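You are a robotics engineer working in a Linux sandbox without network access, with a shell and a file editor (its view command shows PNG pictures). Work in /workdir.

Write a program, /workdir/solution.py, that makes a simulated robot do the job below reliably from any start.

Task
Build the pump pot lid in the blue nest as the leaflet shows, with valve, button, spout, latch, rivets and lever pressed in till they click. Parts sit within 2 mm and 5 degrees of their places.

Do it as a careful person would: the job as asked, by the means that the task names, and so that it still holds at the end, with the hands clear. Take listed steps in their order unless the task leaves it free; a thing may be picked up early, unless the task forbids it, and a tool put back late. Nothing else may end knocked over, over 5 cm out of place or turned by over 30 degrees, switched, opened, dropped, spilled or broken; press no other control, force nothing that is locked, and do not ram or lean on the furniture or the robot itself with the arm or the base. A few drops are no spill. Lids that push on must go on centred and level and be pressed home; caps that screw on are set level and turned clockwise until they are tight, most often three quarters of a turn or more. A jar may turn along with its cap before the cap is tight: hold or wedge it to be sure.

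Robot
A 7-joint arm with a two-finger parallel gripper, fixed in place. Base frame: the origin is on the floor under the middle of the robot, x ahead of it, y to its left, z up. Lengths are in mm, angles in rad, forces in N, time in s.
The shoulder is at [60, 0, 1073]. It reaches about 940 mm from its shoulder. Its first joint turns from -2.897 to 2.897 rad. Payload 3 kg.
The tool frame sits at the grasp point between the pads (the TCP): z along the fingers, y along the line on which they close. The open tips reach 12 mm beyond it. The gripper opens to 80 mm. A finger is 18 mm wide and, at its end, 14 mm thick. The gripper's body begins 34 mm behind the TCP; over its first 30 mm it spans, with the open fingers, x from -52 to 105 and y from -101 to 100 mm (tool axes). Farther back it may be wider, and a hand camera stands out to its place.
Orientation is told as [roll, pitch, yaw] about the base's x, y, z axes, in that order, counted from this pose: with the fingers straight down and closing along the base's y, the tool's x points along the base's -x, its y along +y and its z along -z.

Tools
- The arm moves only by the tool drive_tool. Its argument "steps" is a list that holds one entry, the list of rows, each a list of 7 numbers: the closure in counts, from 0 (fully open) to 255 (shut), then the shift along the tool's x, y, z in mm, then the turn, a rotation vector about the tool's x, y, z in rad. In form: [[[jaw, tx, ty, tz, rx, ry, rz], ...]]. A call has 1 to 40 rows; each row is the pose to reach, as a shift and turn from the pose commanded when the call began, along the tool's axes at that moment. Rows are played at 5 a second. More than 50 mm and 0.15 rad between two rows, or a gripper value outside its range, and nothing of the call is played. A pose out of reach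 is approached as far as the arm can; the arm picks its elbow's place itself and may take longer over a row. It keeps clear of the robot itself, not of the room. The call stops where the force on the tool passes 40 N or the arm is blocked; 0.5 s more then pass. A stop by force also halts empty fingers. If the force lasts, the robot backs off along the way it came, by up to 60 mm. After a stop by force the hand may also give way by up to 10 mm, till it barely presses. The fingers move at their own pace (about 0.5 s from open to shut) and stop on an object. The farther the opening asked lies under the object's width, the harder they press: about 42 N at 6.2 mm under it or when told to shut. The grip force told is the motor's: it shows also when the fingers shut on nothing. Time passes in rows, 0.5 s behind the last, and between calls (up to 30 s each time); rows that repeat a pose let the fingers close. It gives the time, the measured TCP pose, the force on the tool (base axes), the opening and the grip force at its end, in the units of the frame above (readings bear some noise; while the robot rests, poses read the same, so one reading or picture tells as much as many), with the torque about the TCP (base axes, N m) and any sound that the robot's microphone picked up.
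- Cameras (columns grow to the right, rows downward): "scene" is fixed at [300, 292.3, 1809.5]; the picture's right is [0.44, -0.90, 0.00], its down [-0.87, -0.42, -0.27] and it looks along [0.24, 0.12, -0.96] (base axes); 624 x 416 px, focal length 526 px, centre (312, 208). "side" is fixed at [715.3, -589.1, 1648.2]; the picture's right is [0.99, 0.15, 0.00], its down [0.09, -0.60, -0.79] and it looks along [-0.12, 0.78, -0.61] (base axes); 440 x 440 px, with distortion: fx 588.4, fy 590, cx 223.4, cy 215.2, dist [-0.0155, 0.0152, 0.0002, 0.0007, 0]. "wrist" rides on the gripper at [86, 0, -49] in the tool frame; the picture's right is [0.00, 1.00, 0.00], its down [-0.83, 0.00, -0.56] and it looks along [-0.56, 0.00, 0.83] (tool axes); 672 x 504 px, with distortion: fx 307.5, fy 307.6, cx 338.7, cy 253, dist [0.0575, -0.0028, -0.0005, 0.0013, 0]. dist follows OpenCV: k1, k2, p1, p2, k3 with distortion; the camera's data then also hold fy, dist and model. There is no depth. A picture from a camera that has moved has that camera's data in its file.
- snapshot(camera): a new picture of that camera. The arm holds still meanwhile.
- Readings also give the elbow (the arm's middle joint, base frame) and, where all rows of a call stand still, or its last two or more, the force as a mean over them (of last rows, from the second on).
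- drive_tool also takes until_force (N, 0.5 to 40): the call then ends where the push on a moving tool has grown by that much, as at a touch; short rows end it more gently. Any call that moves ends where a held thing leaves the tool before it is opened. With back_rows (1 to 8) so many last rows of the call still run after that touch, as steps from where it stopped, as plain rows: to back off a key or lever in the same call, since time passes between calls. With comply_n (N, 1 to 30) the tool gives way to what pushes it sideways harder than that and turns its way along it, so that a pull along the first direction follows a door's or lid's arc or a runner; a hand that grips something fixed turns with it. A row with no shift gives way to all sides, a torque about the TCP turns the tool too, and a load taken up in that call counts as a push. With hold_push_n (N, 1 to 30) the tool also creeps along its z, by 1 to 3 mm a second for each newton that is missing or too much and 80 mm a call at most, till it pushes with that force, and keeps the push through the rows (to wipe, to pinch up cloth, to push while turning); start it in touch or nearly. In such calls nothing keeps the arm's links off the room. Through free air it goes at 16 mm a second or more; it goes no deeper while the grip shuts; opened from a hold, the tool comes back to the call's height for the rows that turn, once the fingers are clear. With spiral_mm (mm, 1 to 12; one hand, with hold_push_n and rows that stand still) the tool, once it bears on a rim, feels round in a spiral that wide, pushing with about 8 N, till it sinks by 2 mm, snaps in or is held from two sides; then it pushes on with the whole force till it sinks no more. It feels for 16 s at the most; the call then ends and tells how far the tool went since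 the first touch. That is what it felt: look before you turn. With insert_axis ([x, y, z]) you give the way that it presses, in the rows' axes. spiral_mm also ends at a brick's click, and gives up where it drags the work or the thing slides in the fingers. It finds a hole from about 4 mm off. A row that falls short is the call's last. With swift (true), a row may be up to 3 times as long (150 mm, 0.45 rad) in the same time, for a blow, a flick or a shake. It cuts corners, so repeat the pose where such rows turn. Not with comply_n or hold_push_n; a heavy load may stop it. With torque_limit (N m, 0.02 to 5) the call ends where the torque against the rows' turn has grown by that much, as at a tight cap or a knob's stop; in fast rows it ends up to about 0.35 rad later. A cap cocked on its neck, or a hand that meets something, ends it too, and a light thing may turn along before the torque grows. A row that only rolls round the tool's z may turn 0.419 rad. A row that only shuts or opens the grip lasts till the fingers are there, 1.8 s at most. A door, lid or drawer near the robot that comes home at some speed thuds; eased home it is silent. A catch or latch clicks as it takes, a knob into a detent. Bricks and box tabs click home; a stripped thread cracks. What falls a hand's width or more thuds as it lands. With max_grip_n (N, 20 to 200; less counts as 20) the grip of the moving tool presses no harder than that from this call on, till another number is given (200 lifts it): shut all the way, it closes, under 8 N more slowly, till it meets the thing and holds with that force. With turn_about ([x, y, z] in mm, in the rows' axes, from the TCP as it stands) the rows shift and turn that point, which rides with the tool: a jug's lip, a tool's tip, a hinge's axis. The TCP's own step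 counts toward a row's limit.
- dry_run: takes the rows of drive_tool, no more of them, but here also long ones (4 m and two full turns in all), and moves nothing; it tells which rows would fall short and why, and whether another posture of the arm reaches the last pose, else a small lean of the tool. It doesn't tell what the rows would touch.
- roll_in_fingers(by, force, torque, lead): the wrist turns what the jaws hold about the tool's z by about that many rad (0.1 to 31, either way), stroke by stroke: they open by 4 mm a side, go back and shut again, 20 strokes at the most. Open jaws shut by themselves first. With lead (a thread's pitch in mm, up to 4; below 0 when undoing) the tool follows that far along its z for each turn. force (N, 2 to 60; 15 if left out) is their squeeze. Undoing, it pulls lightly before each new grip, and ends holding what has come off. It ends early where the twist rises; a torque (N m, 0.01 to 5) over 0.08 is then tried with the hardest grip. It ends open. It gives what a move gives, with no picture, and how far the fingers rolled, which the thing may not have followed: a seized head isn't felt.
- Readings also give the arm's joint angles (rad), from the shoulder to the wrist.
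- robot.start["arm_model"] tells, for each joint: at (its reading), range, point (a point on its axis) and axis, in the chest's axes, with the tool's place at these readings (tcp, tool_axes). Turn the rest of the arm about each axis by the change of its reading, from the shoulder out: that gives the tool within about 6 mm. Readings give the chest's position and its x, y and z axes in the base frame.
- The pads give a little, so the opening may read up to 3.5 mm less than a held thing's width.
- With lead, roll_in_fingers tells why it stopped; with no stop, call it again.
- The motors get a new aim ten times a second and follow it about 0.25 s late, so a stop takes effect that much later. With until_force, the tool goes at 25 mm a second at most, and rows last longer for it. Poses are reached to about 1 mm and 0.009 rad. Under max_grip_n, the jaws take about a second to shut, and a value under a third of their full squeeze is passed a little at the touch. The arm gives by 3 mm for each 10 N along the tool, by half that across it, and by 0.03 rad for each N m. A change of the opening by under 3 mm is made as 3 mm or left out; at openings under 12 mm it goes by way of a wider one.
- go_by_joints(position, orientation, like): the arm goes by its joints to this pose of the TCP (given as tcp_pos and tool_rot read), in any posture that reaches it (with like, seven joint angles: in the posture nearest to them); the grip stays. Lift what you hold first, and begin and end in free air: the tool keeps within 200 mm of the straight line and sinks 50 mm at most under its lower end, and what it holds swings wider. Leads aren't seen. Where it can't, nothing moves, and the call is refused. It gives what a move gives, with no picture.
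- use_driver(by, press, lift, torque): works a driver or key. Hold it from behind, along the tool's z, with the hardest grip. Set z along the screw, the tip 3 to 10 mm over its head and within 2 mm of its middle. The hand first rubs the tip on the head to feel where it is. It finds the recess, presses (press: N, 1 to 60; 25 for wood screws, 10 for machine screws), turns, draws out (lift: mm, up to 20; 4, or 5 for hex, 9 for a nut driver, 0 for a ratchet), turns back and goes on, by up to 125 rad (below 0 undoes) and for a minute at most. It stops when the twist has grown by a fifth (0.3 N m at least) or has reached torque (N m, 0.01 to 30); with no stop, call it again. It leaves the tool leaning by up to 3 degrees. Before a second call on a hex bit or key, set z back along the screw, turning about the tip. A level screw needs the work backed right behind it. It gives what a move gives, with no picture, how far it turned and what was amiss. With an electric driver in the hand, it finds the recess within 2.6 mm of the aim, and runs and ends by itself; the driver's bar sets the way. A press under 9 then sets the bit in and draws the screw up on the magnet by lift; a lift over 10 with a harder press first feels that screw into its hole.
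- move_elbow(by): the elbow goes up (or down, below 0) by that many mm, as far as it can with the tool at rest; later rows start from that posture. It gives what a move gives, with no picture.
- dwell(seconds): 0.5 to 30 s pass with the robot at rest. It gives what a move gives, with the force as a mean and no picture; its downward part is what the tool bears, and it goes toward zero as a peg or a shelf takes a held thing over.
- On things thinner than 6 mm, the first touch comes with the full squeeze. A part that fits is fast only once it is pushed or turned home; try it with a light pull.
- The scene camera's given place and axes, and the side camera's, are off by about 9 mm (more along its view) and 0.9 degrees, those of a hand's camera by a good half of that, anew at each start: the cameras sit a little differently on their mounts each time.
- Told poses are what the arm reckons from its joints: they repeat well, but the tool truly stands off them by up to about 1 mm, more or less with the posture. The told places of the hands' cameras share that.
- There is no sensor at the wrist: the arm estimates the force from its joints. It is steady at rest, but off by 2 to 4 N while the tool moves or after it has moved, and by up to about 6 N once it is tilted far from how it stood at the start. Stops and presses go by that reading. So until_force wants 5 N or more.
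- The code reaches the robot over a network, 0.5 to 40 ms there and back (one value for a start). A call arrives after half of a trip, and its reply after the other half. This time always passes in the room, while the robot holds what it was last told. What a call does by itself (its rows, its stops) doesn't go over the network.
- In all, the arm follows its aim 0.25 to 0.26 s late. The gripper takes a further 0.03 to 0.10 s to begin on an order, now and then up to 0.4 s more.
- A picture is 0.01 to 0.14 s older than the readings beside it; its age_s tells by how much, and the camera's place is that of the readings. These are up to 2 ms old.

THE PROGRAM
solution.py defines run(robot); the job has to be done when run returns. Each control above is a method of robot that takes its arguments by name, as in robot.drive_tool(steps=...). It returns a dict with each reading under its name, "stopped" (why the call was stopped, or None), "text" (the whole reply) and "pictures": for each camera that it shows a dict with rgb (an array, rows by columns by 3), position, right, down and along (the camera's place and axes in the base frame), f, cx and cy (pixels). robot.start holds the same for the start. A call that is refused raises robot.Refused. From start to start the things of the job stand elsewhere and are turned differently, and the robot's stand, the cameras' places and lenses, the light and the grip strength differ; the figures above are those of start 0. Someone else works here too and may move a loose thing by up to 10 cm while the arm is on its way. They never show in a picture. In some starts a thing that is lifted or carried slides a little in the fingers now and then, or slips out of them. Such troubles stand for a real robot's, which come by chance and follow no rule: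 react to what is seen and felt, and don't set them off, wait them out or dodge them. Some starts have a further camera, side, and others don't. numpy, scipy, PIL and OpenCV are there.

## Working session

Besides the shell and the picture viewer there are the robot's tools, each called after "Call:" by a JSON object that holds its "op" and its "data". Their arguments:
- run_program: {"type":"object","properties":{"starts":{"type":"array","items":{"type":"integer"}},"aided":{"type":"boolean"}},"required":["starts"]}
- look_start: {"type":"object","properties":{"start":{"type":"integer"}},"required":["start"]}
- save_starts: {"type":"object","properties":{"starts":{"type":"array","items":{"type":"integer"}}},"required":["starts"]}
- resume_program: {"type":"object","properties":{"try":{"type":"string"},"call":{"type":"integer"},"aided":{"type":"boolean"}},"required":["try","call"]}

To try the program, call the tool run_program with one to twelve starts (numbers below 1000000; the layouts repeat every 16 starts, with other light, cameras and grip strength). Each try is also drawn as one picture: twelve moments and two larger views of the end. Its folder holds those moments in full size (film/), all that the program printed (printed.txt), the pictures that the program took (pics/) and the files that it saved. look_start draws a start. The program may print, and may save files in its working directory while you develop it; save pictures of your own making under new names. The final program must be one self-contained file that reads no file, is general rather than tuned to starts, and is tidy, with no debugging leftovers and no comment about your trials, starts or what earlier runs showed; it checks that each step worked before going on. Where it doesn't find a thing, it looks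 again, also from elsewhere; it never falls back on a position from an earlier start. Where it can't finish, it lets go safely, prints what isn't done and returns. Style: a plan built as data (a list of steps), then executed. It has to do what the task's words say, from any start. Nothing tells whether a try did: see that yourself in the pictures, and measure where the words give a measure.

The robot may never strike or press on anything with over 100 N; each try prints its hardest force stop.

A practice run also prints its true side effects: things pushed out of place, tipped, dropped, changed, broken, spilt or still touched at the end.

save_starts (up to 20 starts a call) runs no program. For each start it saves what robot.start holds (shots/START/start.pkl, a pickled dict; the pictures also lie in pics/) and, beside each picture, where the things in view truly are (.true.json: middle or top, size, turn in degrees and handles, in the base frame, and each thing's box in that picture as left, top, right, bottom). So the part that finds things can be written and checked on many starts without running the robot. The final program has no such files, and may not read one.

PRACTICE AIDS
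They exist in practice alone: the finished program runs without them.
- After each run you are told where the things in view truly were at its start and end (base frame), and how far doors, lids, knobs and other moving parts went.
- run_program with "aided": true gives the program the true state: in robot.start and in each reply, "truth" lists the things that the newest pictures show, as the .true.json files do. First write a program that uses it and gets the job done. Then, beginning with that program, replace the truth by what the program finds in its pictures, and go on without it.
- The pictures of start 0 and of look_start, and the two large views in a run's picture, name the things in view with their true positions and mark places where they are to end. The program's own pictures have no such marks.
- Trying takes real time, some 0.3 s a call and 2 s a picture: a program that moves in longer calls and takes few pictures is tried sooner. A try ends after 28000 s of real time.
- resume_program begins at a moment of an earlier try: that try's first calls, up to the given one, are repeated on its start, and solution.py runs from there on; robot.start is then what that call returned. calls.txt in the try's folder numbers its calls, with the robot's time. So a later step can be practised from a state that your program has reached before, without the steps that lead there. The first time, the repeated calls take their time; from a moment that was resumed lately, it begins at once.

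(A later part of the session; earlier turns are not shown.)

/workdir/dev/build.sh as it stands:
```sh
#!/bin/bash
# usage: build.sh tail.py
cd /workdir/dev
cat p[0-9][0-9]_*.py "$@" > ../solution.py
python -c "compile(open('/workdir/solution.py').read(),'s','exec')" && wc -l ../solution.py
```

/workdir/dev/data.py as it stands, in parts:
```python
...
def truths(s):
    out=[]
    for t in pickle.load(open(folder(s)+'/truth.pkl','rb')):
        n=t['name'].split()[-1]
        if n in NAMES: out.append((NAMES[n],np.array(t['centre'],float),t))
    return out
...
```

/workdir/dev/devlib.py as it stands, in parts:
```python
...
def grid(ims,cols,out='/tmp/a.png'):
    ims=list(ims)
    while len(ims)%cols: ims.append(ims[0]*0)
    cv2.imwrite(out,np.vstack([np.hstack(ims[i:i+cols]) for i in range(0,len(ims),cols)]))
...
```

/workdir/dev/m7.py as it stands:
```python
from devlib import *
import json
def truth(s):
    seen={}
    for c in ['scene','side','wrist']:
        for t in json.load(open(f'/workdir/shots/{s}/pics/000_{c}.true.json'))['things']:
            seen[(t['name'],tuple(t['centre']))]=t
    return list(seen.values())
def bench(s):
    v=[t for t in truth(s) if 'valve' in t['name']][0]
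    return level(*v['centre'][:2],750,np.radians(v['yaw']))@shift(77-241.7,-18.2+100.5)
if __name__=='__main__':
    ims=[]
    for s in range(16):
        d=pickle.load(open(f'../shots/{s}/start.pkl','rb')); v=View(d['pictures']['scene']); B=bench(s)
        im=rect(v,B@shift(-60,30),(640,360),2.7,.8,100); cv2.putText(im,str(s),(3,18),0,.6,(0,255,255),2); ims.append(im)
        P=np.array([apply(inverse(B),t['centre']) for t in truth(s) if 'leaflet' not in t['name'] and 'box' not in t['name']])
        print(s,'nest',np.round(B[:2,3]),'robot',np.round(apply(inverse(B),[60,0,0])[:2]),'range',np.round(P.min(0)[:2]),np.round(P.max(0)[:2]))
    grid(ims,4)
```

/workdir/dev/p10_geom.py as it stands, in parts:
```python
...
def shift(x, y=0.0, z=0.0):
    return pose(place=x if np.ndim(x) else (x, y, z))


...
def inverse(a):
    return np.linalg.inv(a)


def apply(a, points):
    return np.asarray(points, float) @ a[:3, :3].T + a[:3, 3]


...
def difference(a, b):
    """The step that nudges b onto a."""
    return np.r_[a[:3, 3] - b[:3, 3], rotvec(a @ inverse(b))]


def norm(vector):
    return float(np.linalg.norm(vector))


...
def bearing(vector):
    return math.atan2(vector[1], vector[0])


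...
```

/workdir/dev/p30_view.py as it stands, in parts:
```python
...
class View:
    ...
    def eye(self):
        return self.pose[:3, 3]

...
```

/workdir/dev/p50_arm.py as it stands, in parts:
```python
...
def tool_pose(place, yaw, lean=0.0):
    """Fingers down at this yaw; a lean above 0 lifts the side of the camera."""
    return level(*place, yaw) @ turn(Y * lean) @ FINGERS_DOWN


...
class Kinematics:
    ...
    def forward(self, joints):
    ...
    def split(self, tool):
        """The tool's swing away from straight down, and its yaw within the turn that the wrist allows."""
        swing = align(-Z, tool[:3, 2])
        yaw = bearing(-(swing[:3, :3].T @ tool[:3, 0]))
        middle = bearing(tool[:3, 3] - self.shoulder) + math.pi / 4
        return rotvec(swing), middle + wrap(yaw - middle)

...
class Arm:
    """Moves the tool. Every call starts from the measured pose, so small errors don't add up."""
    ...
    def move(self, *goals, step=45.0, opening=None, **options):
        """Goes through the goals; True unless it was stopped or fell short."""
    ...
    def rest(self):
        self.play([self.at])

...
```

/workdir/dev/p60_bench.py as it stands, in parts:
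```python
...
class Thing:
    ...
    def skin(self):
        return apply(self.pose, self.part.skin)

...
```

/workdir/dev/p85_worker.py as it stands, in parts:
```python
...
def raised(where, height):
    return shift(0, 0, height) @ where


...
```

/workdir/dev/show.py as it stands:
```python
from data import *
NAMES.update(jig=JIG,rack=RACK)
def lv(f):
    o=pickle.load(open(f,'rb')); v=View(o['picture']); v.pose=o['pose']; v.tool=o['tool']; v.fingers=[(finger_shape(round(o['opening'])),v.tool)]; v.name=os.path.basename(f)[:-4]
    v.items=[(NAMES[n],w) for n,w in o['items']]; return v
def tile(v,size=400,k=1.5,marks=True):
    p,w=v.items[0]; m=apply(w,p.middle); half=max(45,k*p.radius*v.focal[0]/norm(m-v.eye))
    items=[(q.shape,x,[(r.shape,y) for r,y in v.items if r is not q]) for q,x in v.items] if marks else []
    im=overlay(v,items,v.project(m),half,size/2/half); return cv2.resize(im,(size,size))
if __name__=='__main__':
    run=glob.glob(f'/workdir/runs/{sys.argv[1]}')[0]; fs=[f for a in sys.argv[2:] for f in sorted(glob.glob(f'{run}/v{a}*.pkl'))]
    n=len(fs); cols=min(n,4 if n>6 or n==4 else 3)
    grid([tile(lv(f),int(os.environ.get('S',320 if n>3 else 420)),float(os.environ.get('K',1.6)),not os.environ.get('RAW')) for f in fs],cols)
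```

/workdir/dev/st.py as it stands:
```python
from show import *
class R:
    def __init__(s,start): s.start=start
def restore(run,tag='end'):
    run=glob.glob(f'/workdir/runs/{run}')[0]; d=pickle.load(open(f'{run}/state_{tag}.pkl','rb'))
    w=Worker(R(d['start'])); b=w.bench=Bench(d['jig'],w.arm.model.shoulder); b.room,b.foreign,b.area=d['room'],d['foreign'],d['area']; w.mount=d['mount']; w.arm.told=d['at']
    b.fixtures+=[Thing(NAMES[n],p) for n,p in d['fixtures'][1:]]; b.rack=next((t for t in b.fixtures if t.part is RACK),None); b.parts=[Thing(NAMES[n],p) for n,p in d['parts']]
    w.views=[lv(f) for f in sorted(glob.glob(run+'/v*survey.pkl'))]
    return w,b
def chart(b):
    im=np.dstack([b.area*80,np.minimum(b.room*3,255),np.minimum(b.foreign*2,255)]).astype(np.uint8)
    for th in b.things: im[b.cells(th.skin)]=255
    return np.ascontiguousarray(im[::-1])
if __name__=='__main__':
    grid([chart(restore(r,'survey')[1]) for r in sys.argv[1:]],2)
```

View /tmp/a.png

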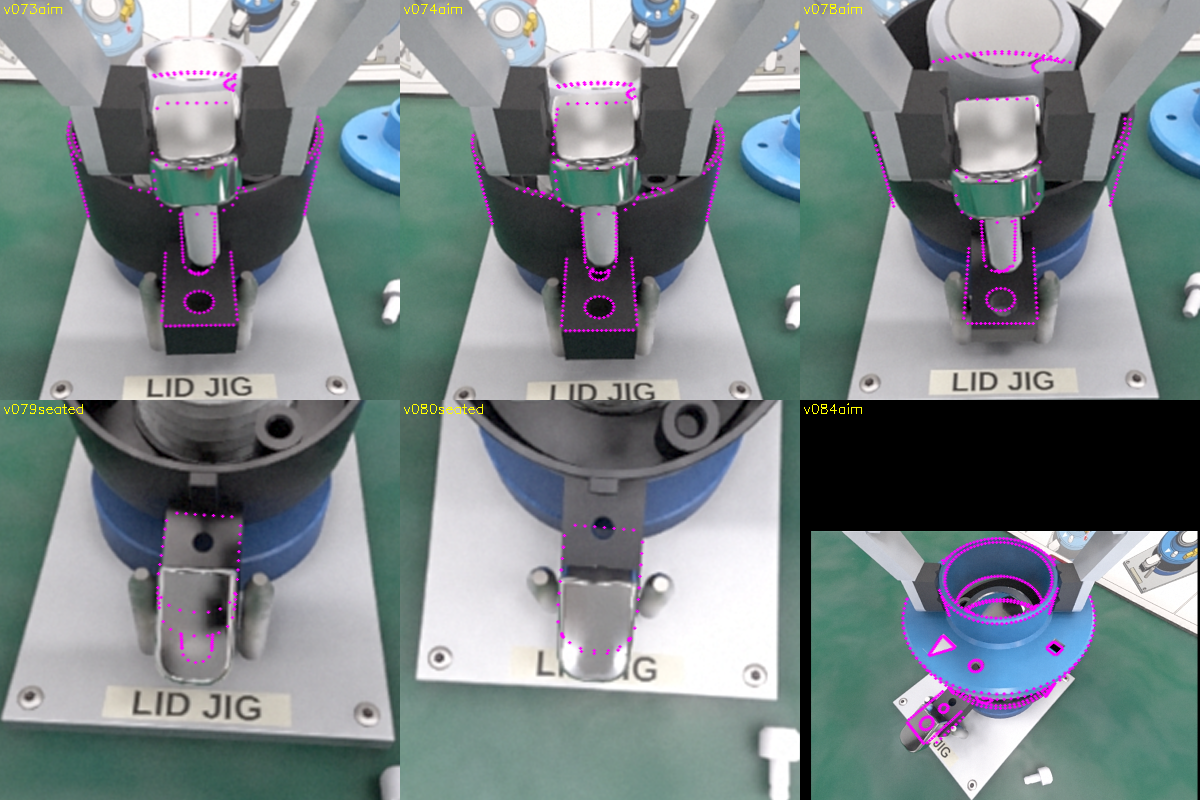

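```bash
cd /workdir/runs; for r in 011_start0 011_start5; do echo == $r; sed -n '/SEATED button/,$p' $r/say.txt | grep -v "hover\|SEATED\|pressed\|pushed" | sed "s/the tool went since the first touch//; s/'stopped in row.*//" | cut -c1-110; done
```

```text
== 011_start0
inspect latch 39 [0.89] [.15 -0.2 0.2] err [-1.1 -1.6 -0.5]
 move 0.70 w 24 lean -15 -15 short 0.42 ASIDE
 grip 23.00 24 [-0.3 0.4 0.6]
 load 42 0.73 [.00 -0.3 -.14] [-.00 -.00 -.00] err [0.4 -2.2 -0.6]
 down [-0.2 .11 0.4] [0.3 2.1 -1.9] []
inspect latch 43 [0.87] [.08 1.6 -0.2] err [-0.3 -1.2 -0.9]
 move 2.48 w 24 lean 45 -45 short 0.00 RACK
 grip 23.00 24 [-.11 -0.4 -0.2]
 load 46 0.89 [.00 -.02 -0.3] [.00 .01 -.00] err [-0.4 -1.7 -.00]
 base 0.85 [0.2 .07 -.08 .00 .00 .00]
 down [-.06 0.3 0.9] [1.2 1.5 4.1] []
inspect latch 47 [0.87] [-0.5 .09 0.4] err [-0.6 -1.4 -0.6]
 move 0.10 w 24 lean 0 0 short 0.00 SEAT
 grip 23.00 24 [-0.3 -0.6 0.8]
 load 50 0.88 [-.11 -.13 .11] [-.00 -.03 .00] err [-1.4 -2.7 -1.2]
 base 0.72 [0.4 -1.2 .10 .00 -.00 -.01]
 down [-0.2 0.4 0.3] [0.9 -0.4 3.1] []
   pushing 13.72 2.20 [-1.8 1.3 20.2] ['heard: snap']
inspect spout 53 [0.76] [-.04 -.01 .01] err [.10 -2.2 -0.3]
 move 1.14 w 12 lean 5 5 short 0.00 ASIDE
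 grip 11.50 12 [.04 -0.5 .13]
 load 56 0.73 [-0.2 -0.2 -.12] [.00 -.00 .00] err [-0.3 -0.8 -0.9]
 down [-0.2 0.9 0.3] [-0.3 1.9 .00] [
inspect spout 57 [0.81] [.05 0.5 0.7] err [-0.2 -1.0 .10]
 move 2.61 w 33 lean 45 -45 short 4.99 RACK
 grip 32.00 33 [-0.4 0.5 .00]
 load 60 0.71 [-1.3 1.0 .07] [-.00 .01 .00] err [-1.2 -0.8 -0.4]
 base 0.86 [.06 -.08 0.2 .00 .00 -.00]
 down [-.05 0.5 4.8] [-0.6 2.2 0.8] []
inspect spout 61 [0.67, 0.67, 0.67] [-0.8 0.6 -.03] err [-1.7 -1.1 -1.0]
 move 0.96 w 22 lean 4 0 short 0.00 SEAT
 grip 21.10 22 [-.02 .08 0.5]
 load 64 0.63 [0.8 -0.4 0.4] [.01 -.03 -.01] err [-0.7 -1.5 -0.7]
 base 0.76 [0.7 .08 .04 .00 .00 -.01]
 down [0.3 .15 1.8] [-1.5 -1.5 1.6] [
   pushing 9.28 2.30 [-6.2 -4.5 17.0] ['heard: snap']
inspect cover 67 [0.72] [0.5 .04 0.3] err [-0.4 -1.7 -.00]
 move 0.09 w 58.80 lean -5 -5 short 0.00 SEAT
 grip 58.20 58.80 [-.14 -0.9 0.6]
 load 70 0.72 [0.2 -0.2 -.12] [-.00 .01 .01] err [-0.5 -2.2 -1.0]
 base 0.69 [0.2 0.3 -.06 -.00 -.00 -.00]
 down [0.5 0.5 3.6] [0.9 -0.5 -1.8] [
inspect rivet 73 [0.86] [-0.2 .07 .02] err [.00 -1.4 -.00]
 move 0.63 w 13 lean 20 20 short 0.17 ASIDE
 grip 11.50 13 [.08 0.7 .02]
 load 76 0.76 [-.02 -.13 -.06] [.00 -.01 -.00] err [-0.6 -0.9 -0.9]
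 down [-0.4 -0.6 0.5] [-0.5 2.9 -1.0] []
inspect rivet 77 [0.87] [-1.8 -1.9 -.08] err [-.10 -1.7 -0.2]
 move 3.46 w 13 lean -25 65 short 6.03 RACK
 grip 11.20 13 [0.6 0.2 0.6]
 load 80 0.60 [-.12 -.02 .04] [.00 .01 .00] err [-0.5 -1.2 -0.6]
 base 0.93 [-0.2 -.07 -.15 .00 .00 -.00]
 down [-0.4 -.06 5.8] [1.1 3.0 .10] []
inspect rivet 81 [0.74] [.04 0.6 0.9] err [-1.6 -1.9 0.4]
 move 0.59 w 13 lean 2 5 short 3.36 SEAT
 grip 11.20 13 [.10 -0.6 1.0]
 load 84 0.67 [0.2 -.05 -0.3] [-.01 -.00 -.00] err [-1.0 -2.1 .10]
 base 0.67 [-.12 .01 .11 .00 .00 .00]
 down [-0.3 -0.6 3.8] [1.0 0.3 -0.4] []
 touch 3.09 [-2.0 1.7 5.5] []
   pushing 4.80 0.60 [-2.3 1.0 13.7] ['heard: snap']
inspect rivet 87 [0.84] [0.5 -0.3 .11] err [.10 -2.3 .00]
 move 0.11 w 13 lean 5 5 short 0.07 ASIDE
 grip 11.50 13 [0.2 -.14 -0.5]
 load 90 0.81 [-.07 .06 -.12] [-.00 .00 .00] err [.10 -2.3 -0.3]
 down [-0.4 -.04 0.4] [0.3 1.6 -0.7] []
inspect rivet 91 [0.88] [-1.2 -1.4 -.05] err [0.2 -1.6 -.10]
 move 3.57 w 13 lean 45 -45 short 6.64 RACK
 grip 11.20 13 [-.04 -0.4 -.10]
 load 94 0.90 [0.9 1.2 0.2] [.00 .00 -.00] err [0.5 -0.8 -0.3]
 base 0.81 [-.09 .05 -.05 .00 .00 -.00]
 down [0.2 1.1 7.7] [3.5 4.2 0.7] []
inspect rivet 95 [0.7] [0.4 0.9 -0.3] err [.00 -1.4 -0.6]
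 move 0.62 w 13 lean -3 0 short 0.00 SEAT
 grip 11.50 13 [0.3 .12 0.4]
 load 98 0.77 [-.07 0.2 0.2] [.00 .01 -.00] err [-0.6 -0.5 -0.6]
 base 0.76 [-0.3 -.07 -.03 .00 .00 -.00]
 down [0.4 -.06 2.9] [0.4 0.9 0.3] [
   pushing 8.88 1.20 [-2.6 -3.1 15.8] ['heard: snap']
inspect rivet 101 [0.89] [.09 0.2 .12] err [-1.0 -1.2 0.3]
 move 1.06 w 24.20 lean -5 -5 short 0.00 ASIDE
 grip 23.00 24.20 [-.10 0.7 0.4]
 load 104 0.65 [-0.3 -.05 0.2] [-.00 .00 .00] err [-.10 -1.4 .10]
 down [0.2 0.5 0.5] [-2.2 2.1 2.2] []
inspect rivet 105 [0.86] [-1.3 1.7 0.3] err [-0.8 -1.4 0.2]
 move 3.16 w 13 lean -25 65 short 6.45 RACK
 grip 11.50 13 [0.3 0.7 0.5]
 load 108 0.45 [-0.3 .07 -1.6] [.00 .00 .00] err [1.4 -1.7 -2.5]
 base 0.92 [-.00 0.2 -0.3 .00 .00 -.00]
 down [0.3 0.6 12.5] [-0.2 3.6 0.6] [
 FEEL [2.0 -1.0 2.1] [0.8 3.2 -0.5] [': [1.6, -1.7, -10.2]', 
inspect rivet 109 [0.71] [-0.3 -0.5 0.8] err [-0.8 -1.8 0.2]
 move 0.40 w 13 lean 1 5 short 0.56 SEAT
 grip 11.50 13 [-0.4 -.02 .11]
 load 112 0.73 [.04 .13 .05] [.00 .01 .00] err [0.2 -0.6 -0.8]
 base 0.60 [-.03 -0.5 .12 -.00 .00 -.00]
 down [-.04 0.5 3.4] [-0.9 .00 1.7] [
   pushing 9.00 1.40 [-2.6 -3.8 15.5] ['heard: snap']
inspect lever 115 [0.82] [-.01 .02 0.5] err [-0.8 -1.3 -0.4]
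 move 0.24 w 29.70 lean -1 0 short 0.00 SEAT
 grip 28.50 29.70 [-.06 -.08 0.8]
 load 118 0.63 [.12 .00 .10] [-.00 .01 .00] err [-0.9 -1.5 -0.2]
 base 0.79 [-0.2 -0.9 -.02 -.00 -.00 -.00]
 down [.02 0.4 3.0] [-.10 0.2 0.7] [
   pushing 8.64 1.30 [-2.2 -3.4 14.3] ['heard: snap']
== 011_start5
inspect latch 44 [0.76] [0.2 -0.2 -.05] err [0.6 -0.9 .10]
 move 0.21 w 24 lean 0 0 short 0.00 ASIDE
 grip 23.20 24 [.05 -.14 0.4]
 load 47 0.71 [-.14 -.08 -0.2] [.00 -.01 -.00] err [0.9 -1.6 0.6]
 down [-0.3 0.2 0.3] [2.3 0.7 1.0] [
inspect latch 48 [0.84] [-0.7 0.8 .06] err [0.6 -1.1 .10]
 move 2.55 w 24 lean 45 -45 short 0.00 RACK
 grip 23.20 24 [-0.2 -0.2 0.4]
 load 51 0.89 [.04 0.4 .15] [-.00 .01 .00] err [0.5 -1.1 0.9]
 base 0.84 [-.11 -0.6 .11 .00 -.00 -.00]
 down [-0.4 0.4 0.8] [0.6 0.9 2.9] [
inspect latch 52 [0.72] [1.1 1.2 -.04] err [1.9 -0.2 -0.2]
 move 0.10 w 24 lean 0 0 short 0.00 SEAT
 grip 23.20 24 [.10 -0.4 .01]
 load 55 0.83 [0.5 .12 -0.5] [-.00 -.04 -.00] err [-0.2 -2.7 -1.4]
 base 0.68 [-0.3 0.3 -.06 -.00 .00 .00]
 down [-0.2 -0.3 .03] [2.1 0.4 3.6] []
   pushing 15.16 3.80 [3.5 1.9 21.5] ['heard: snap']
inspect spout 58 [0.7] [-0.3 -0.4 -0.2] err [-.10 -0.7 .00]
 move 0.25 w 33 lean 10 10 short 0.00 ASIDE
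 grip 32.40 33 [-0.3 .12 -0.6]
 load 61 0.76 [.01 -0.3 -.03] [-.00 -.02 .00] err [0.5 -1.4 0.5]
 down [-0.2 0.4 .10] [1.7 0.6 2.0] [
inspect spout 62 [0.72] [-0.4 0.5 -0.4] err [.00 -1.8 -0.3]
 move 2.75 w 33 lean -25 65 short 6.07 RACK
 grip 32.00 33 [0.8 0.5 .06]
 load 65 0.74 [.04 -0.3 -1.5] [-.00 .01 -.00] err [0.4 -1.4 -1.9]
 base 0.89 [0.3 -0.8 -.10 .00 .00 -.00]
 down [-.10 -0.8 6.4] [1.0 2.7 2.6] []
inspect spout 66 [0.62, 0.62, 0.62] [0.4 -.09 -0.7] err [0.9 -1.0 -0.9]
 move 0.95 w 22 lean -2 0 short 0.00 SEAT
 grip 21.20 22 [0.2 0.2 0.2]
 load 69 0.59 [-0.5 0.4 0.2] [-.00 -.01 .00] err [0.6 -.10 -1.1]
 base 0.75 [0.6 0.4 .05 -.00 .00 -.00]
 down [0.4 0.4 0.5] [-0.3 .10 4.9] []
   pushing 11.68 1.50 [-8.9 -7.4 30.7] ['heard: snap']
inspect cover 72 [0.76] [-.13 -0.3 -0.3] err [-0.3 -1.1 -.00]
 move 0.09 w 58.80 lean 1 0 short 0.00 SEAT
 grip 58.40 58.80 [0.7 .12 -.06]
 load 75 0.64 [.14 0.3 .08] [-.00 -.01 -.01] err [.10 -0.9 -.10]
 base 0.72 [0.7 0.3 .07 .00 .00 .00]
 down [0.4 -0.2 0.4] [2.3 2.0 1.6] []
inspect rivet 78 [0.73] [.05 -0.4 0.2] err [0.3 -1.7 1.1]
 move 1.46 w 24.20 lean 20 20 short 0.60 ASIDE
 grip 23.20 24.20 [.07 .13 0.2]
 load 81 0.82 [-0.3 -.10 .08] [.01 .00 -.00] err [-0.3 -0.9 1.3]
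 down [0.6 .08 0.8] [3.4 1.0 .10] []
inspect rivet 82 [0.88] [1.6 -0.2 .09] err [-0.4 -1.6 0.6]
 move 3.41 w 13 lean 45 -45 short 6.64 RACK
 grip 11.20 13 [0.2 0.4 -0.3]
 load 85 0.79 [-.13 .03 .00] [-.00 -.00 .00] err [.00 -1.5 0.4]
 base 0.73 [.04 -0.4 -.02 .00 .00 .00]
 down [0.2 .00 6.5] [-0.4 1.9 1.1] []
inspect rivet 86 [0.75] [-0.3 0.8 -.02] err [-0.4 -0.7 0.3]
 move 0.75 w 13 lean -5 -5 short 2.37 SEAT
 grip 11.60 13 [-.01 .13 -.12]
 load 89 0.70 [0.2 .15 0.3] [.00 .00 -.00] err [1.0 -0.8 .10]
 base 0.69 [-0.3 -.15 0.3 .00 -.00 .00]
 down [.07 0.2 3.0] [1.2 0.8 0.6] []
 touch 2.81 [0.2 1.1 6.4] []
   pushing 9.48 1.00 [-1.6 -0.9 21.7] ['heard: snap']
inspect rivet 92 [0.82] [-.06 -0.3 .02] err [.10 -0.8 0.8]
 move 3.30 w 13 lean -25 65 short 6.45 RACK
 grip 11.60 13 [.03 0.2 -.10]
 load 95 0.62 [.10 -.11 .03] [.00 .00 .00] err [.00 -1.0 0.4]
 base 0.84 [-0.4 -0.5 .08 .00 -.00 -.00]
 down [.07 -0.3 6.8] [3.0 2.6 1.2] ['the forearm leant on something, up to 7 N']
inspect rivet 96 [0.74] [0.3 -0.5 .09] err [-.10 -0.8 0.4]
 move 0.47 w 13 lean 0 0 short 0.05 SEAT
 grip 11.60 13 [-0.2 .01 0.2]
 load 99 0.76 [.02 -.08 -.08] [-.00 .00 .00] err [-.10 -0.7 -0.3]
 base 0.73 [-0.8 -0.3 0.2 .00 .00 -.01]
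 down [-.10 .03 3.0] [0.6 1.5 0.6] [
   pushing 8.44 1.40 [-4.6 -3.8 14.9] ['heard: snap']
inspect rivet 102 [0.84] [-0.2 -0.3 0.2] err [0.3 -0.6 0.9]
 move 3.13 w 13 lean -25 65 short 6.45 RACK
 grip 11.60 13 [-0.2 0.7 -0.3]
 load 105 0.58 [-0.3 .11 -.05] [.00 .02 .00] err [-0.4 -0.7 -.10]
 base 0.83 [-0.4 -.13 0.2 -.00 -.00 -.00]
 down [0.4 0.6 6.6] [4.2 0.9 2.6] []
inspect rivet 106 [0.76] [0.2 .07 .01] err [-0.3 -0.8 0.4]
 move 0.51 w 13 lean 0 0 short 0.05 SEAT
 grip 11.60 13 [0.6 0.2 0.9]
 load 109 0.79 [.00 .10 .14] [-.00 .01 .00] err [-.10 -0.9 -0.2]
 base 0.59 [-0.4 -.07 0.3 .00 -.00 .00]
 down [0.7 -.00 2.2] [1.6 1.1 5.1] []
   pushing 7.92 1.00 [-3.3 -4.3 20.1] ['heard: snap']
inspect lever 112 [0.76] [-.03 -0.4 0.2] err [0.5 -0.9 -.10]
 move 0.22 w 29.70 lean 0 0 short 0.00 SEAT
 grip 28.40 29.70 [.00 0.5 -0.4]
 load 115 0.61 [.00 .01 0.2] [.00 .00 -.00] err [-.10 -1.1 .10]
 base 0.78 [-0.2 -0.4 -.04 -.00 -.00 -.00]
 down [-.09 .13 3.0] [0.9 1.5 0.6] [
   pushing 8.92 1.60 [-3.1 -0.5 15.6] ['heard: snap']
```

```bash
cd /workdir/runs; grep -l "leant" */log.txt; grep -n "leant" */log.txt | cut -c1-200; ls 011_start5 | grep -v pkl; ls 011_start5/film | head -30; grep -n "" 011_start5/calls.txt | sed -n 505,512p | cut -c1-250; cd ../dev; cat data.py devlib.py | head -80
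```

```text
011_start5/log.txt
011_start5/log.txt:408:735.0 [527.4 291.3 795.5] [3.0, 2.6, 1.2] 11.6 ['the forearm leant on something, up to 7 N']
011_start5/log.txt:409:735.9 [527.4 291.2 795.4] [2.8, 2.3, 1.5] 19.6 ['the forearm leant on something, up to 7 N']
calls.txt
film
film.png
log.txt
pics
printed.txt
say.txt
solution.py
00_0s.png
01_40s.png
02_78s.png
03_120s.png
04_150s.png
05_220s.png
06_272s.png
07_376s.png
08_465s.png
09_667s.png
10_779s.png
11_904s.png
505:505 737.9 s drive_tool
506:506 739.5 s drive_tool
507:507 740.2 s drive_tool
508:508 740.3 s snapshot
509:509 742.3 s drive_tool
510:510 743.0 s drive_tool
511:511 743.0 s snapshot
512:512 753.8 s drive_tool
from devlib import *
from m7 import bench
import time,sys
def folder(s): return f'/workdir/runs/{"006" if s<8 else "007"}_start{s}'
def load(s):
    vs=[]
    for f in sorted(glob.glob(folder(s)+'/snap*.pkl')):
        v=loadview(f); v.at=v.o['at']; v.tag=v.name[7:]
        if v.tag!='scene': v.fingers=[(finger_shape(80),v.at)]
        vs.append(v)
    return vs
NAMES=dict(housing=HOUSING,spring=SPRING,bellows=BELLOWS,cover=COVER,valve=VALVE,button=BUTTON,spout=SPOUT,latch=LATCH,rivet=RIVET,lever=LEVER)
def truths(s):
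    out=[]
    for t in pickle.load(open(folder(s)+'/truth.pkl','rb')):
        n=t['name'].split()[-1]
        if n in NAMES: out.append((NAMES[n],np.array(t['centre'],float),t))
    return out
np.set_printoptions(suppress=True,linewidth=200)
def loadcal(s):
    vs=[v for v in load(s) if v.tag!='scene']; mount,jig,rack=pickle.load(open(f'/workdir/dev/cal{s}.pkl','rb'))
    for v in vs: v.pose=v.told@mount
    jig=level(*jig[:3,3],bearing(jig[:3,0])); rack=level(*rack[:3,3],bearing(rack[:3,0]))
    return vs,jig,rack
def nearest_views(vs,c,n):
    ok=[v for v in vs if v.open_to(c[None],v.fingers)[0] and v.within(v.project(c),30)]
    return sorted(ok,key=lambda v:norm(v.eye-c)+.3*norm(v.project(c)-v.centre))[:n]
import glob,pickle,os
for _f in sorted(glob.glob('/workdir/dev/p[0-9][0-9]_*.py')):
    exec(compile(open(_f).read(),_f,'exec'))
def loadview(f,mount=None):
    o=pickle.load(open(f,'rb')); v=View(list(o['pictures'].values())[0],mount); v.o=o; v.name=os.path.basename(f)[:-4]; return v
def overlay(v,items,centre=None,half=80,scale=4,gamma=.7,flip=True):
    if centre is None: centre=v.project(items[0][1][:3,3])
    cx,cy=int(centre[0]),int(centre[1])
    im=(255*(v.rgb/255)**gamma).astype(np.uint8)[:,:,::-1]
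    M=np.array([[scale,0,(half-cx)*scale],[0,scale,(half-cy)*scale]],float)
    im=cv2.warpAffine(im,M,(int(2*half*scale),int(2*half*scale)),flags=cv2.INTER_CUBIC)
    for it in items:
        rows=v.visible(it[0],it[1],list(it[2] if len(it)>2 else ())+v.fingers)
        for p in v.project(apply(it[1],rows[:,:3])):
            q=(M[:,:2]@p+M[:,2])*16
            cv2.circle(im,(int(q[0]),int(q[1])),16,(255,0,255),-1,cv2.LINE_AA,4)
    im=np.ascontiguousarray(im[::-1,::-1]) if flip else im
    cv2.putText(im,getattr(v,'name',''),(3,13),0,.45,(0,255,255),1)
    return im
def grid(ims,cols,out='/tmp/a.png'):
    ims=list(ims)
    while len(ims)%cols: ims.append(ims[0]*0)
    cv2.imwrite(out,np.vstack([np.hstack(ims[i:i+cols]) for i in range(0,len(ims),cols)]))
def rect(v,frame,half,pitch,gamma=.7,tick=10):
    xs,ys=(np.arange(-h,h+pitch/2,pitch) for h in half); g=np.stack([*np.meshgrid(xs,ys),np.zeros((len(ys),len(xs)))],-1); im=v.sample(v.project(apply(frame,g)),v.rgb)
    im=np.ascontiguousarray((255*(im/255)**gamma).astype(np.uint8)[::-1,:,::-1])
    for x in range(-int(half[0]//tick)*tick,int(half[0])+1,tick):
        for y in range(-int(half[1]//tick)*tick,int(half[1])+1,tick):
            cv2.drawMarker(im,(int(round((x+half[0])/pitch)),int(round((half[1]-y)/pitch))),(0,255,255) if x and y else (0,0,255),cv2.MARKER_CROSS,5)
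    return im
def measure(views,build,p0,free,reaches=(8,5,3,2,2),mountfree=True,jitter=.25,verbose=True):
    """build(p, view) -> list of (shape, pose). p includes m0..m5"""
    p=dict(p0); nv=len(views); J=np.zeros((nv,6))
    names=list(free)+(['m%d'%i for i in range(6)] if mountfree else [])
    def cam(p,v,j): return nudge(v.told,j*np.r_[1,1,1,.002,.002,.002])@shift(p['m0'],p['m1'],p['m2'])@turn([p['m3'],p['m4'],p['m5']])
    for reach in reaches:
        obs=[]
        for k,v in enumerate(views):
            v.pose=cam(p,v,J[k]); items=build(p,v); ob=[]
            for i,(s,T) in enumerate(items):
                rows,idx=v.visible(s,T,[it for j,it in enumerate(items) if j!=i and not getattr(it[0],'ghost',0)])
                if len(rows)==0: ob.append(None); continue
                px,n=v.trace(rows,T); off,w=v.find_edges(px,n,rows[:,6],reach)
                ob.append((idx,px+off[:,None]*n,n,w))
            obs.append(ob)
        def one(q,k,j):
            v=views[k]; c=cam(q,v,j); r=[]
            for (s,T),ob in zip(build(q,v),obs[k]):
                if ob is None: continue
                rows=s.contour(apply(inverse(T),c[:3,3]))[ob[0]]
                r.append(((v.project(apply(T,rows[:,:3]),c)-ob[1])*ob[2]).sum(1)*np.sqrt(ob[3]))
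            return np.concatenate(r) if r else np.zeros(0)
        for it in range(3):
```

```bash
cd /workdir/dev; export OMP_NUM_THREADS=1; cat > /tmp/q.py <<'E'
import sys; sys.path.insert(0,'/workdir/dev')
from st import *
w,b=restore('011_start5','survey')
v=lv(glob.glob('/workdir/runs/011_start5/v095*')[0]); T=v.tool.copy(); T[:3,3]=[527.4,291.3,795.5]
print(T.round(2)); m=w.arm.model
def post(tool):
    heading = bearing(tool[:3, 3] - m.shoulder)
    joints = np.array([heading, 0.4, 0.0, 2.0, 0.0, 0.8, heading - m.split(tool)[1]])
    for _ in range(25):
        reached, points, axes = m.forward(joints)
        error = np.r_[(tool[:3, 3] - reached[:3, 3]) / 300, cv2.Rodrigues(tool[:3, :3] @ reached[:3, :3].T)[0][:, 0]]
        if norm(error)<.003: return joints,points
        free = [0, 1, 3, 4, 5, 6]
        slopes = np.c_[np.cross(axes, reached[:3, 3] - points) / 300, axes].T[:, free]
        step = np.linalg.solve(slopes.T @ slopes + 0.002 * np.eye(6), slopes.T @ error)
        joints[free] += step * min(1.0, 0.5 / norm(step))
j,p=post(T); print(j.round(2)); print(p.round(0)); print('jig frame',apply(inverse(b.jig.pose),p).round(0)); print(apply(inverse(b.jig.pose),T[:3,3]))
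print(m.low,m.high)
E
python /tmp/q.py; python - <<'E'
import cv2,numpy as np,glob
fs=sorted(glob.glob('/workdir/runs/011_start5/pics/*'))
print(len(fs),fs[:6])
E
```

```text
[[  0.39  -0.42   0.82 527.4 ]
 [ -0.18  -0.91  -0.38 291.3 ]
 [  0.9   -0.    -0.43 795.5 ]
 [  0.     0.     0.     1.  ]]
[ 0.8   0.58  0.    2.21 -1.73  1.04 -0.38]
[[  60.    0. 1073.]
 [  60.    0. 1073.]
 [ 182.  125. 1336.]
 [ 230.  175. 1291.]
 [ 376.  324.  958.]
 [ 376.  324.  958.]
 [ 445.  329.  839.]]
jig frame [[  31. -662.  323.]
 [  31. -662.  323.]
 [  29. -488.  586.]
 [  28. -419.  541.]
 [  26. -210.  208.]
 [  26. -210.  208.]
 [  72. -157.   89.]]
[ 156.39939468 -125.94580701   45.44677574]
[-2.86234 -1.72788 -2.86234  0.10472 -2.86234 -0.57596 -3.64774] [2.86234 1.72788 2.86234 3.03687 2.86234 3.12414 2.07694]
242 ['/workdir/runs/011_start5/pics/000_scene.json', '/workdir/runs/011_start5/pics/000_scene.png', '/workdir/runs/011_start5/pics/000_side.json', '/workdir/runs/011_start5/pics/000_side.png', '/workdir/runs/011_start5/pics/000_wrist.json', '/workdir/runs/011_start5/pics/000_wrist.png']
```

```bash
cd /workdir/dev; export OMP_NUM_THREADS=1; python - <<'E'
from data import *
seen=set()
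for s in range(16):
  for p,c,t in truths(s):
    k=(p.name,tuple(sorted(t['size'])))
    if k not in seen:
        seen.add(k); lo,hi=p.skin.min(0),p.skin.max(0); print(p.name,{a:b for a,b in t.items() if a not in('name','box')},'model',(hi-lo).round(1))
E
K=1.1 S=420 RAW=1 python - <<'E'
import sys; sys.path.insert(0,'/workdir/dev')
from show import *
fs=[glob.glob(f'/workdir/runs/{r}/v{n:03d}*.pkl')[0] for r,n in (('011_start0',64),('011_start5',69),('011_start12',73))]
grid([tile(lv(f),420,1.0,m) for m in (False,True) for f in fs],3)
E
```

```text
housing {'centre': [328.0, 730.0, 779.0], 'size': [104.0, 155.0, 58.0], 'yaw': 166.0, 'tilt': 0, 'foot_top_z': [750.0, 808.0], 'handles': [[342.0, 787.0, 780.0]]} model [103.4 154.5  58. ]
spring {'centre': [359.0, 443.0, 766.0], 'size': [34.0, 34.0, 32.0], 'yaw': 1.0, 'tilt': 0, 'foot_top_z': [750.0, 782.0]} model [32.8 32.8 32. ]
bellows {'centre': [409.0, 328.0, 770.0], 'size': [56.0, 56.0, 40.0], 'yaw': -140.0, 'tilt': 0, 'foot_top_z': [750.0, 790.0]} model [56.  56.  39.2]
cover {'centre': [718.0, 424.0, 764.0], 'size': [110.0, 110.0, 29.0], 'yaw': -154.0, 'tilt': 0, 'foot_top_z': [750.0, 779.0], 'handles': [[718.0, 424.0, 771.0]]} model [110.  110.   28.4]
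valve {'centre': [600.0, 281.0, 781.0], 'size': [18.0, 18.0, 23.0], 'yaw': -45.0, 'tilt': 0, 'foot_top_z': [770.0, 793.0]} model [18.  18.  22.7]
button {'centre': [491.0, 241.0, 764.0], 'size': [50.0, 50.0, 29.0], 'yaw': -140.0, 'tilt': 0, 'foot_top_z': [750.0, 779.0]} model [50.  50.  28.7]
spout {'centre': [552.0, 319.0, 761.0], 'size': [22.0, 33.0, 37.0], 'yaw': -25.0, 'tilt': 90, 'foot_top_z': [750.0, 772.0]} model [22.  33.  36.3]
latch {'centre': [763.0, 143.0, 757.0], 'size': [24.0, 14.0, 40.0], 'yaw': -166.0, 'tilt': 90, 'foot_top_z': [750.0, 763.0]} model [24.  13.9 40. ]
rivet {'centre': [469.0, 562.0, 756.0], 'size': [13.0, 13.0, 24.0], 'yaw': 108.0, 'tilt': 90, 'foot_top_z': [750.0, 763.0]} model [13.  13.  24.2]
lever {'centre': [630.0, 249.0, 783.0], 'size': [15.0, 30.0, 23.0], 'yaw': -45.0, 'tilt': 0, 'foot_top_z': [771.0, 794.0]} model [15.  29.7 22.9]
```

View /tmp/a.png

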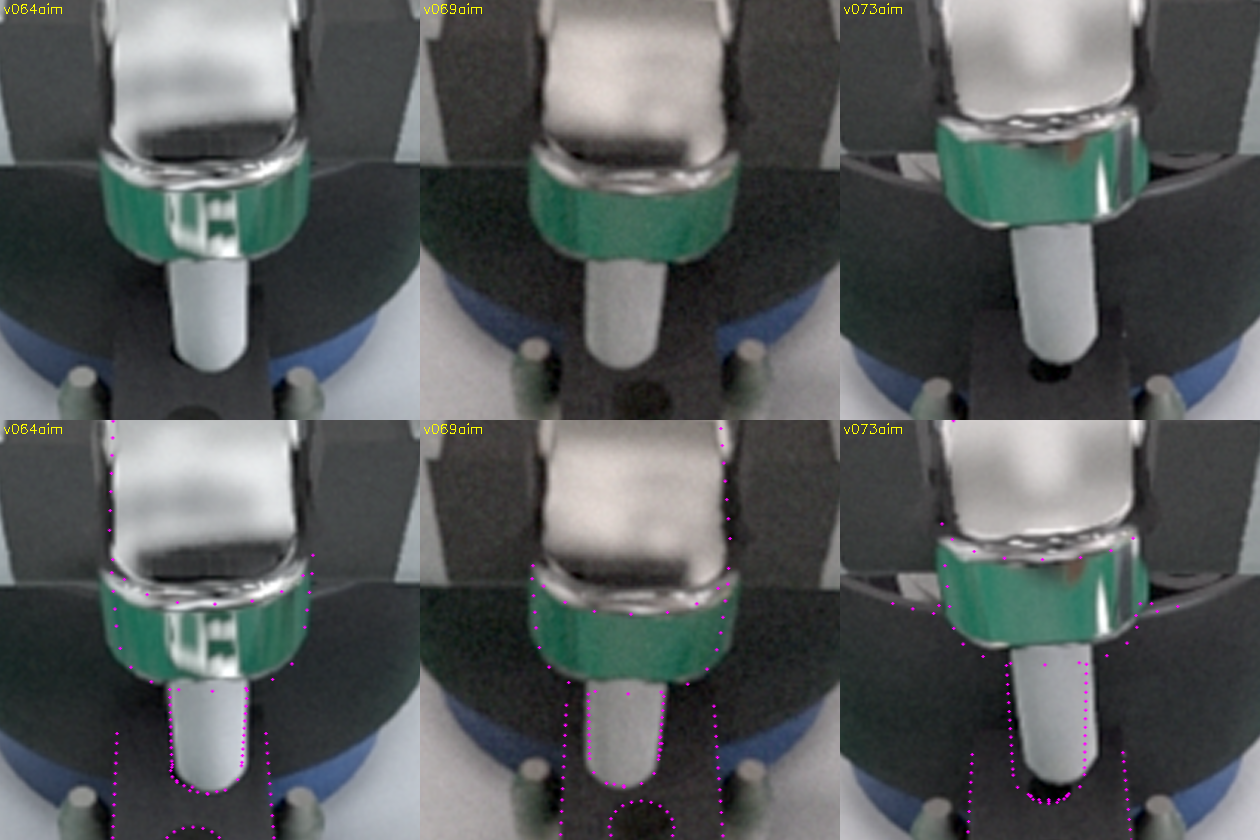

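```bash
cd /workdir/dev; export OMP_NUM_THREADS=1; python - <<'E'
import sys; sys.path.insert(0,'/workdir/dev')
from show import *
fs=[glob.glob(f'/workdir/runs/{r}/v{n:03d}*.pkl')[0] for r,n in (('011_start0',55),('011_start0',56),('011_start0',59),('011_start0',60),('011_start0',63),('011_start12',62),('011_start12',61),('011_start5',65))]
grid([tile(lv(f),360,1.1,False) for f in fs]+[tile(lv(f),360,1.1,True) for f in fs[:4]],4)
E
```

```text
(no output)
```

View /tmp/a.png

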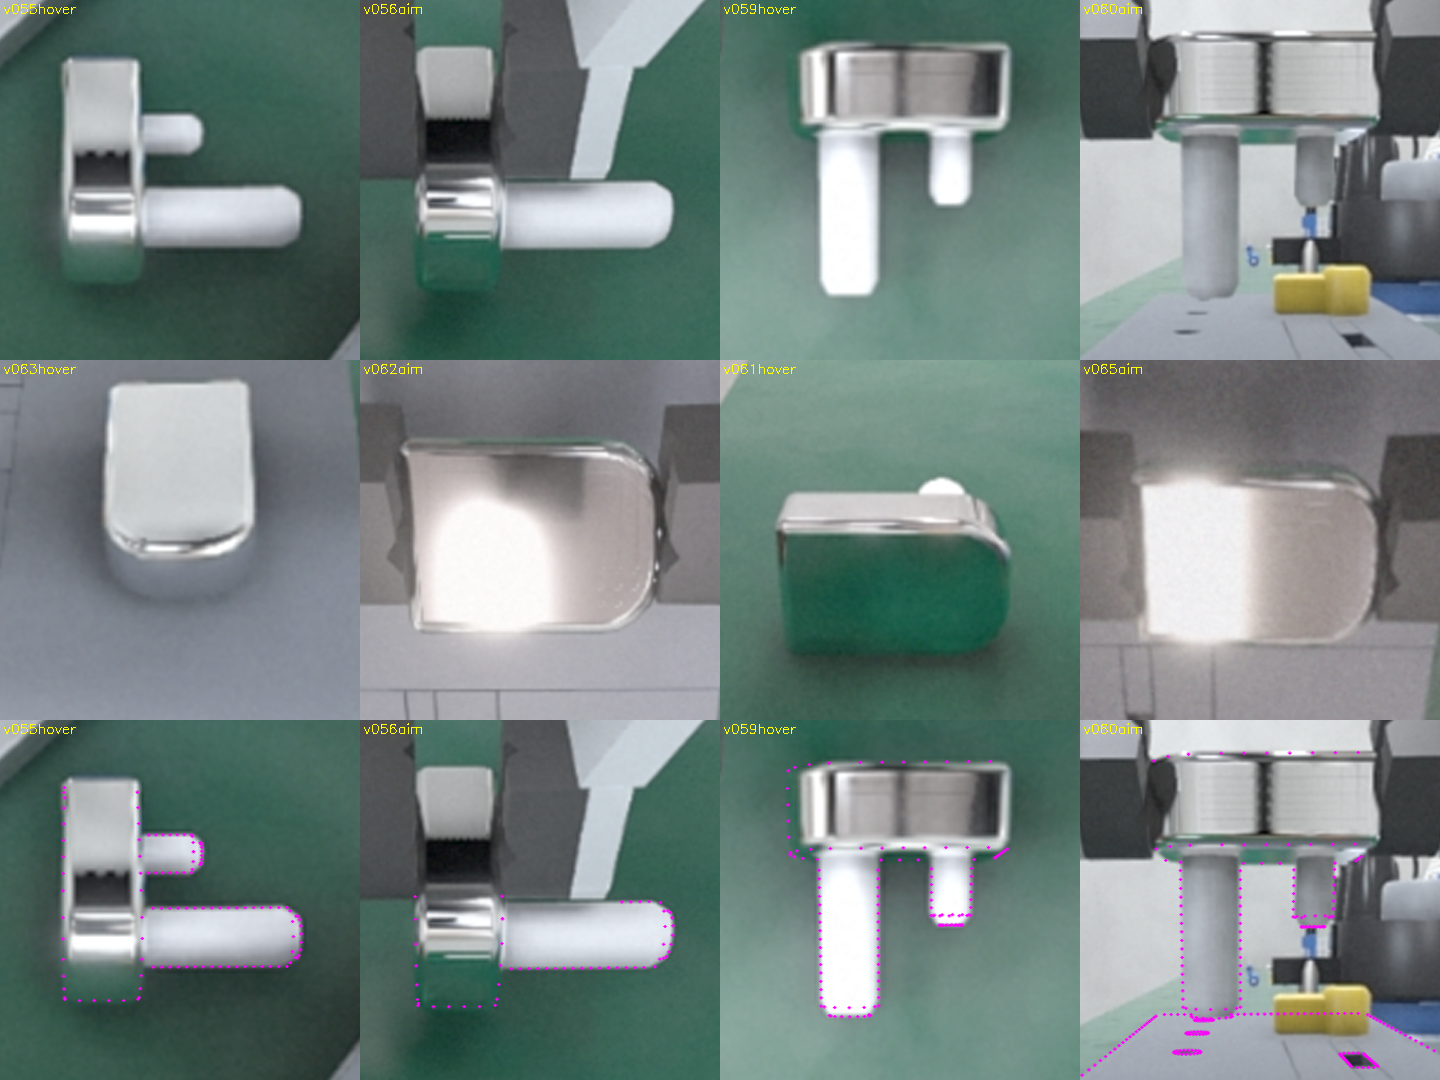

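```bash
cd /workdir/dev; export OMP_NUM_THREADS=1; cat > /tmp/tail.py <<'E'

def run(robot):
    arm=Arm(robot); rng=np.random.default_rng(0)
    for k in range(10):
        lean=[0,0,0,0,0,0,.7,-.7,.7,1.1][k]
        goal=tool_pose((520+rng.uniform(-60,60),400+rng.uniform(-60,60),930),0.7+rng.uniform(-1.2,1.8) if lean==0 else 2.2,lean)
        out=[]
        def note(g): d=difference(arm.at,g); out.append(f"{d[0]:.1f},{d[1]:.1f},{d[2]:.1f}|{norm(d[3:])*1000:.0f}")
        arm.move(goal); note(goal); arm.rest(); note(goal)
        g=raised(goal,-8)@shift(.7,.5,0); arm.move(g,until_force=8); note(g)
        g=raised(g,-5); arm.move(g,step=2.5,until_force=8); note(g)
        arm.move(g); note(g); arm.move(g); note(g); arm.move(g); note(g)
        g=raised(g,-4); arm.move(g,step=2.5,until_force=8); note(g)
        g=raised(g,-20); arm.move(g,step=2.5,until_force=8); note(g)
        print('  '.join(out), np.round(arm.reply['joint angles'],2))
E
./build.sh /tmp/tail.py
```

```text
1824 ../solution.py
```

Call:
{"op": "run_program", "data": {"starts": [0], "aided": true}}

```text
start 0: the program ran to its end; ended at 112 s after 90 calls; force stops 0; side effects: none; picture: runs/012_start0/film.png
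truly, at the start (base frame, mm): black lid housing middle [328.0, 730.0, 779.0], turned 166.0 degrees; large steel spring middle [359.0, 443.0, 766.0], turned 1.0 degrees; white pump bellows middle [409.0, 328.0, 770.0], turned -140.0 degrees; blue lid cover middle [718.0, 424.0, 764.0], turned -154.0 degrees; green air valve middle [600.0, 281.0, 781.0], turned -45.0 degrees; grey pump button middle [491.0, 241.0, 764.0], turned -140.0 degrees; chrome spout middle [552.0, 319.0, 761.0], turned -25.0 degrees; red thumb latch middle [763.0, 143.0, 757.0], turned -166.0 degrees; white push rivet middle [469.0, 562.0, 756.0], turned 108.0 degrees; white push rivet middle [640.0, 120.0, 756.0], turned 111.0 degrees; white push rivet middle [655.0, 303.0, 756.0], turned 32.0 degrees; yellow lock lever middle [630.0, 249.0, 783.0], turned -45.0 degrees
truly, at the end (base frame, mm): black lid housing middle [328.0, 730.0, 779.0], turned 166.0 degrees; large steel spring middle [359.0, 443.0, 766.0], turned 1.0 degrees; white pump bellows middle [409.0, 328.0, 770.0], turned -140.0 degrees; blue lid cover middle [718.0, 424.0, 764.0], turned -154.0 degrees; green air valve middle [600.0, 281.0, 781.0], turned -45.0 degrees; grey pump button middle [491.0, 241.0, 764.0], turned -140.0 degrees; chrome spout middle [552.0, 319.0, 761.0], turned -25.0 degrees; red thumb latch middle [763.0, 143.0, 757.0], turned -166.0 degrees; white push rivet middle [469.0, 562.0, 756.0], turned 108.0 degrees; white push rivet middle [640.0, 120.0, 756.0], turned 111.0 degrees; white push rivet middle [655.0, 303.0, 756.0], turned 32.0 degrees; yellow lock lever middle [630.0, 249.0, 783.0], turned -45.0 degrees; leaflet middle [789.0, 661.0, 883.0], turned -49.0 degrees
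0.3,-0.9,0.8|4  -0.2,-0.1,-0.5|4  0.0,0.0,0.7|4  0.0,0.2,0.3|7  0.0,0.2,-1.0|6  0.3,-0.7,0.2|6  -0.5,0.5,0.6|9  0.3,-0.1,-0.8|4  -0.2,-0.3,0.7|3 [ 0.49  0.41  0.18  2.01 -0.1   0.73  1.11]
0.0,-0.1,0.5|7  -0.1,0.0,0.4|3  0.5,0.1,-0.9|4  -0.3,-0.1,-0.1|4  -0.1,-0.2,0.1|10  -0.3,-0.1,0.0|4  0.6,0.2,0.1|4  -0.3,0.5,0.8|12  -0.0,-0.0,-0.3|8 [ 0.23  0.46  0.61  2.04 -0.37  0.76 -1.17]
-0.2,-0.0,-0.2|5  0.0,0.2,0.0|8  -0.3,0.4,-0.7|8  0.4,-0.6,0.5|7  -0.0,-0.5,0.2|7  -0.4,0.7,0.2|9  0.1,-0.3,-0.4|7  -0.0,-0.4,0.1|5  0.3,0.8,0.2|6 [ 0.38  0.52  0.38  1.87 -0.26  0.8  -0.23]
0.5,-0.5,0.1|6  0.5,-0.5,0.0|4  -0.0,0.7,-0.2|4  -0.2,-0.2,-0.1|6  -0.1,-0.6,-0.1|7  0.5,0.6,-0.2|2  -0.3,0.0,0.1|2  0.1,-0.7,0.1|2  -0.0,0.0,-0.2|6 [ 0.62  0.59  0.1   1.71 -0.06  0.85  1.24]
0.3,0.4,0.7|5  0.3,0.4,0.5|7  0.1,0.1,0.0|5  -0.5,-0.2,-0.5|5  -0.3,-0.2,0.1|11  0.7,0.2,-0.2|6  -0.2,0.0,0.8|6  0.1,0.1,-0.1|6  -0.2,0.1,0.0|3 [ 0.18  0.45  0.44  1.99 -0.27  0.76 -0.91]
-0.6,-0.2,0.1|6  0.1,-0.2,-0.1|6  -0.0,0.0,0.0|6  -0.1,-0.4,0.0|7  -0.1,-0.2,-0.2|9  -0.1,-0.2,-0.2|5  -0.6,0.7,0.1|7  0.8,-0.1,0.0|6  -0.1,0.6,0.4|5 [ 0.44  0.45  0.4   1.98 -0.25  0.76 -0.15]
-0.3,-1.1,-0.8|5  -0.4,-0.8,-0.9|6  -0.4,0.1,0.2|3  0.9,-0.1,0.0|3  -0.1,-0.5,0.0|5  -0.5,0.5,0.3|10  -0.1,-0.2,0.3|6  0.7,-0.1,-0.6|6  -0.5,0.2,-0.7|3 [ 0.62  0.5   0.32  1.91 -0.9   1.2  -0.74]
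0.7,-0.3,0.5|4  0.5,-0.1,0.4|4  -0.5,0.2,-0.1|5  -0.1,-0.2,-0.0|6  0.4,-0.1,-0.0|8  0.3,0.0,0.1|6  -0.0,0.0,-0.1|5  0.2,-0.1,0.2|6  -0.6,-0.3,0.4|8 [-0.23  0.43  0.8   2.22  0.57  0.77 -2.11]
0.4,0.1,-1.0|8  0.5,0.1,0.4|9  -0.5,-0.1,0.1|10  -0.3,0.1,-0.3|3  -0.4,0.1,-0.2|3  0.7,0.5,-0.2|4  -0.5,-0.2,-0.4|6  0.5,-0.4,0.3|4  -0.6,0.4,0.0|9 [ 0.69  0.61  0.22  1.71 -0.86  1.22 -0.84]
0.6,-0.4,0.8|4  0.4,-0.1,0.3|3  -0.0,0.0,-0.7|3  -0.2,0.1,0.7|3  -0.0,0.1,-0.6|6  0.1,0.2,0.4|3  0.5,-0.6,-0.3|5  -0.3,0.5,-0.4|8  -0.4,0.1,0.3|6 [ 0.85  0.67  0.13  1.72 -1.08  1.48 -0.69]
```

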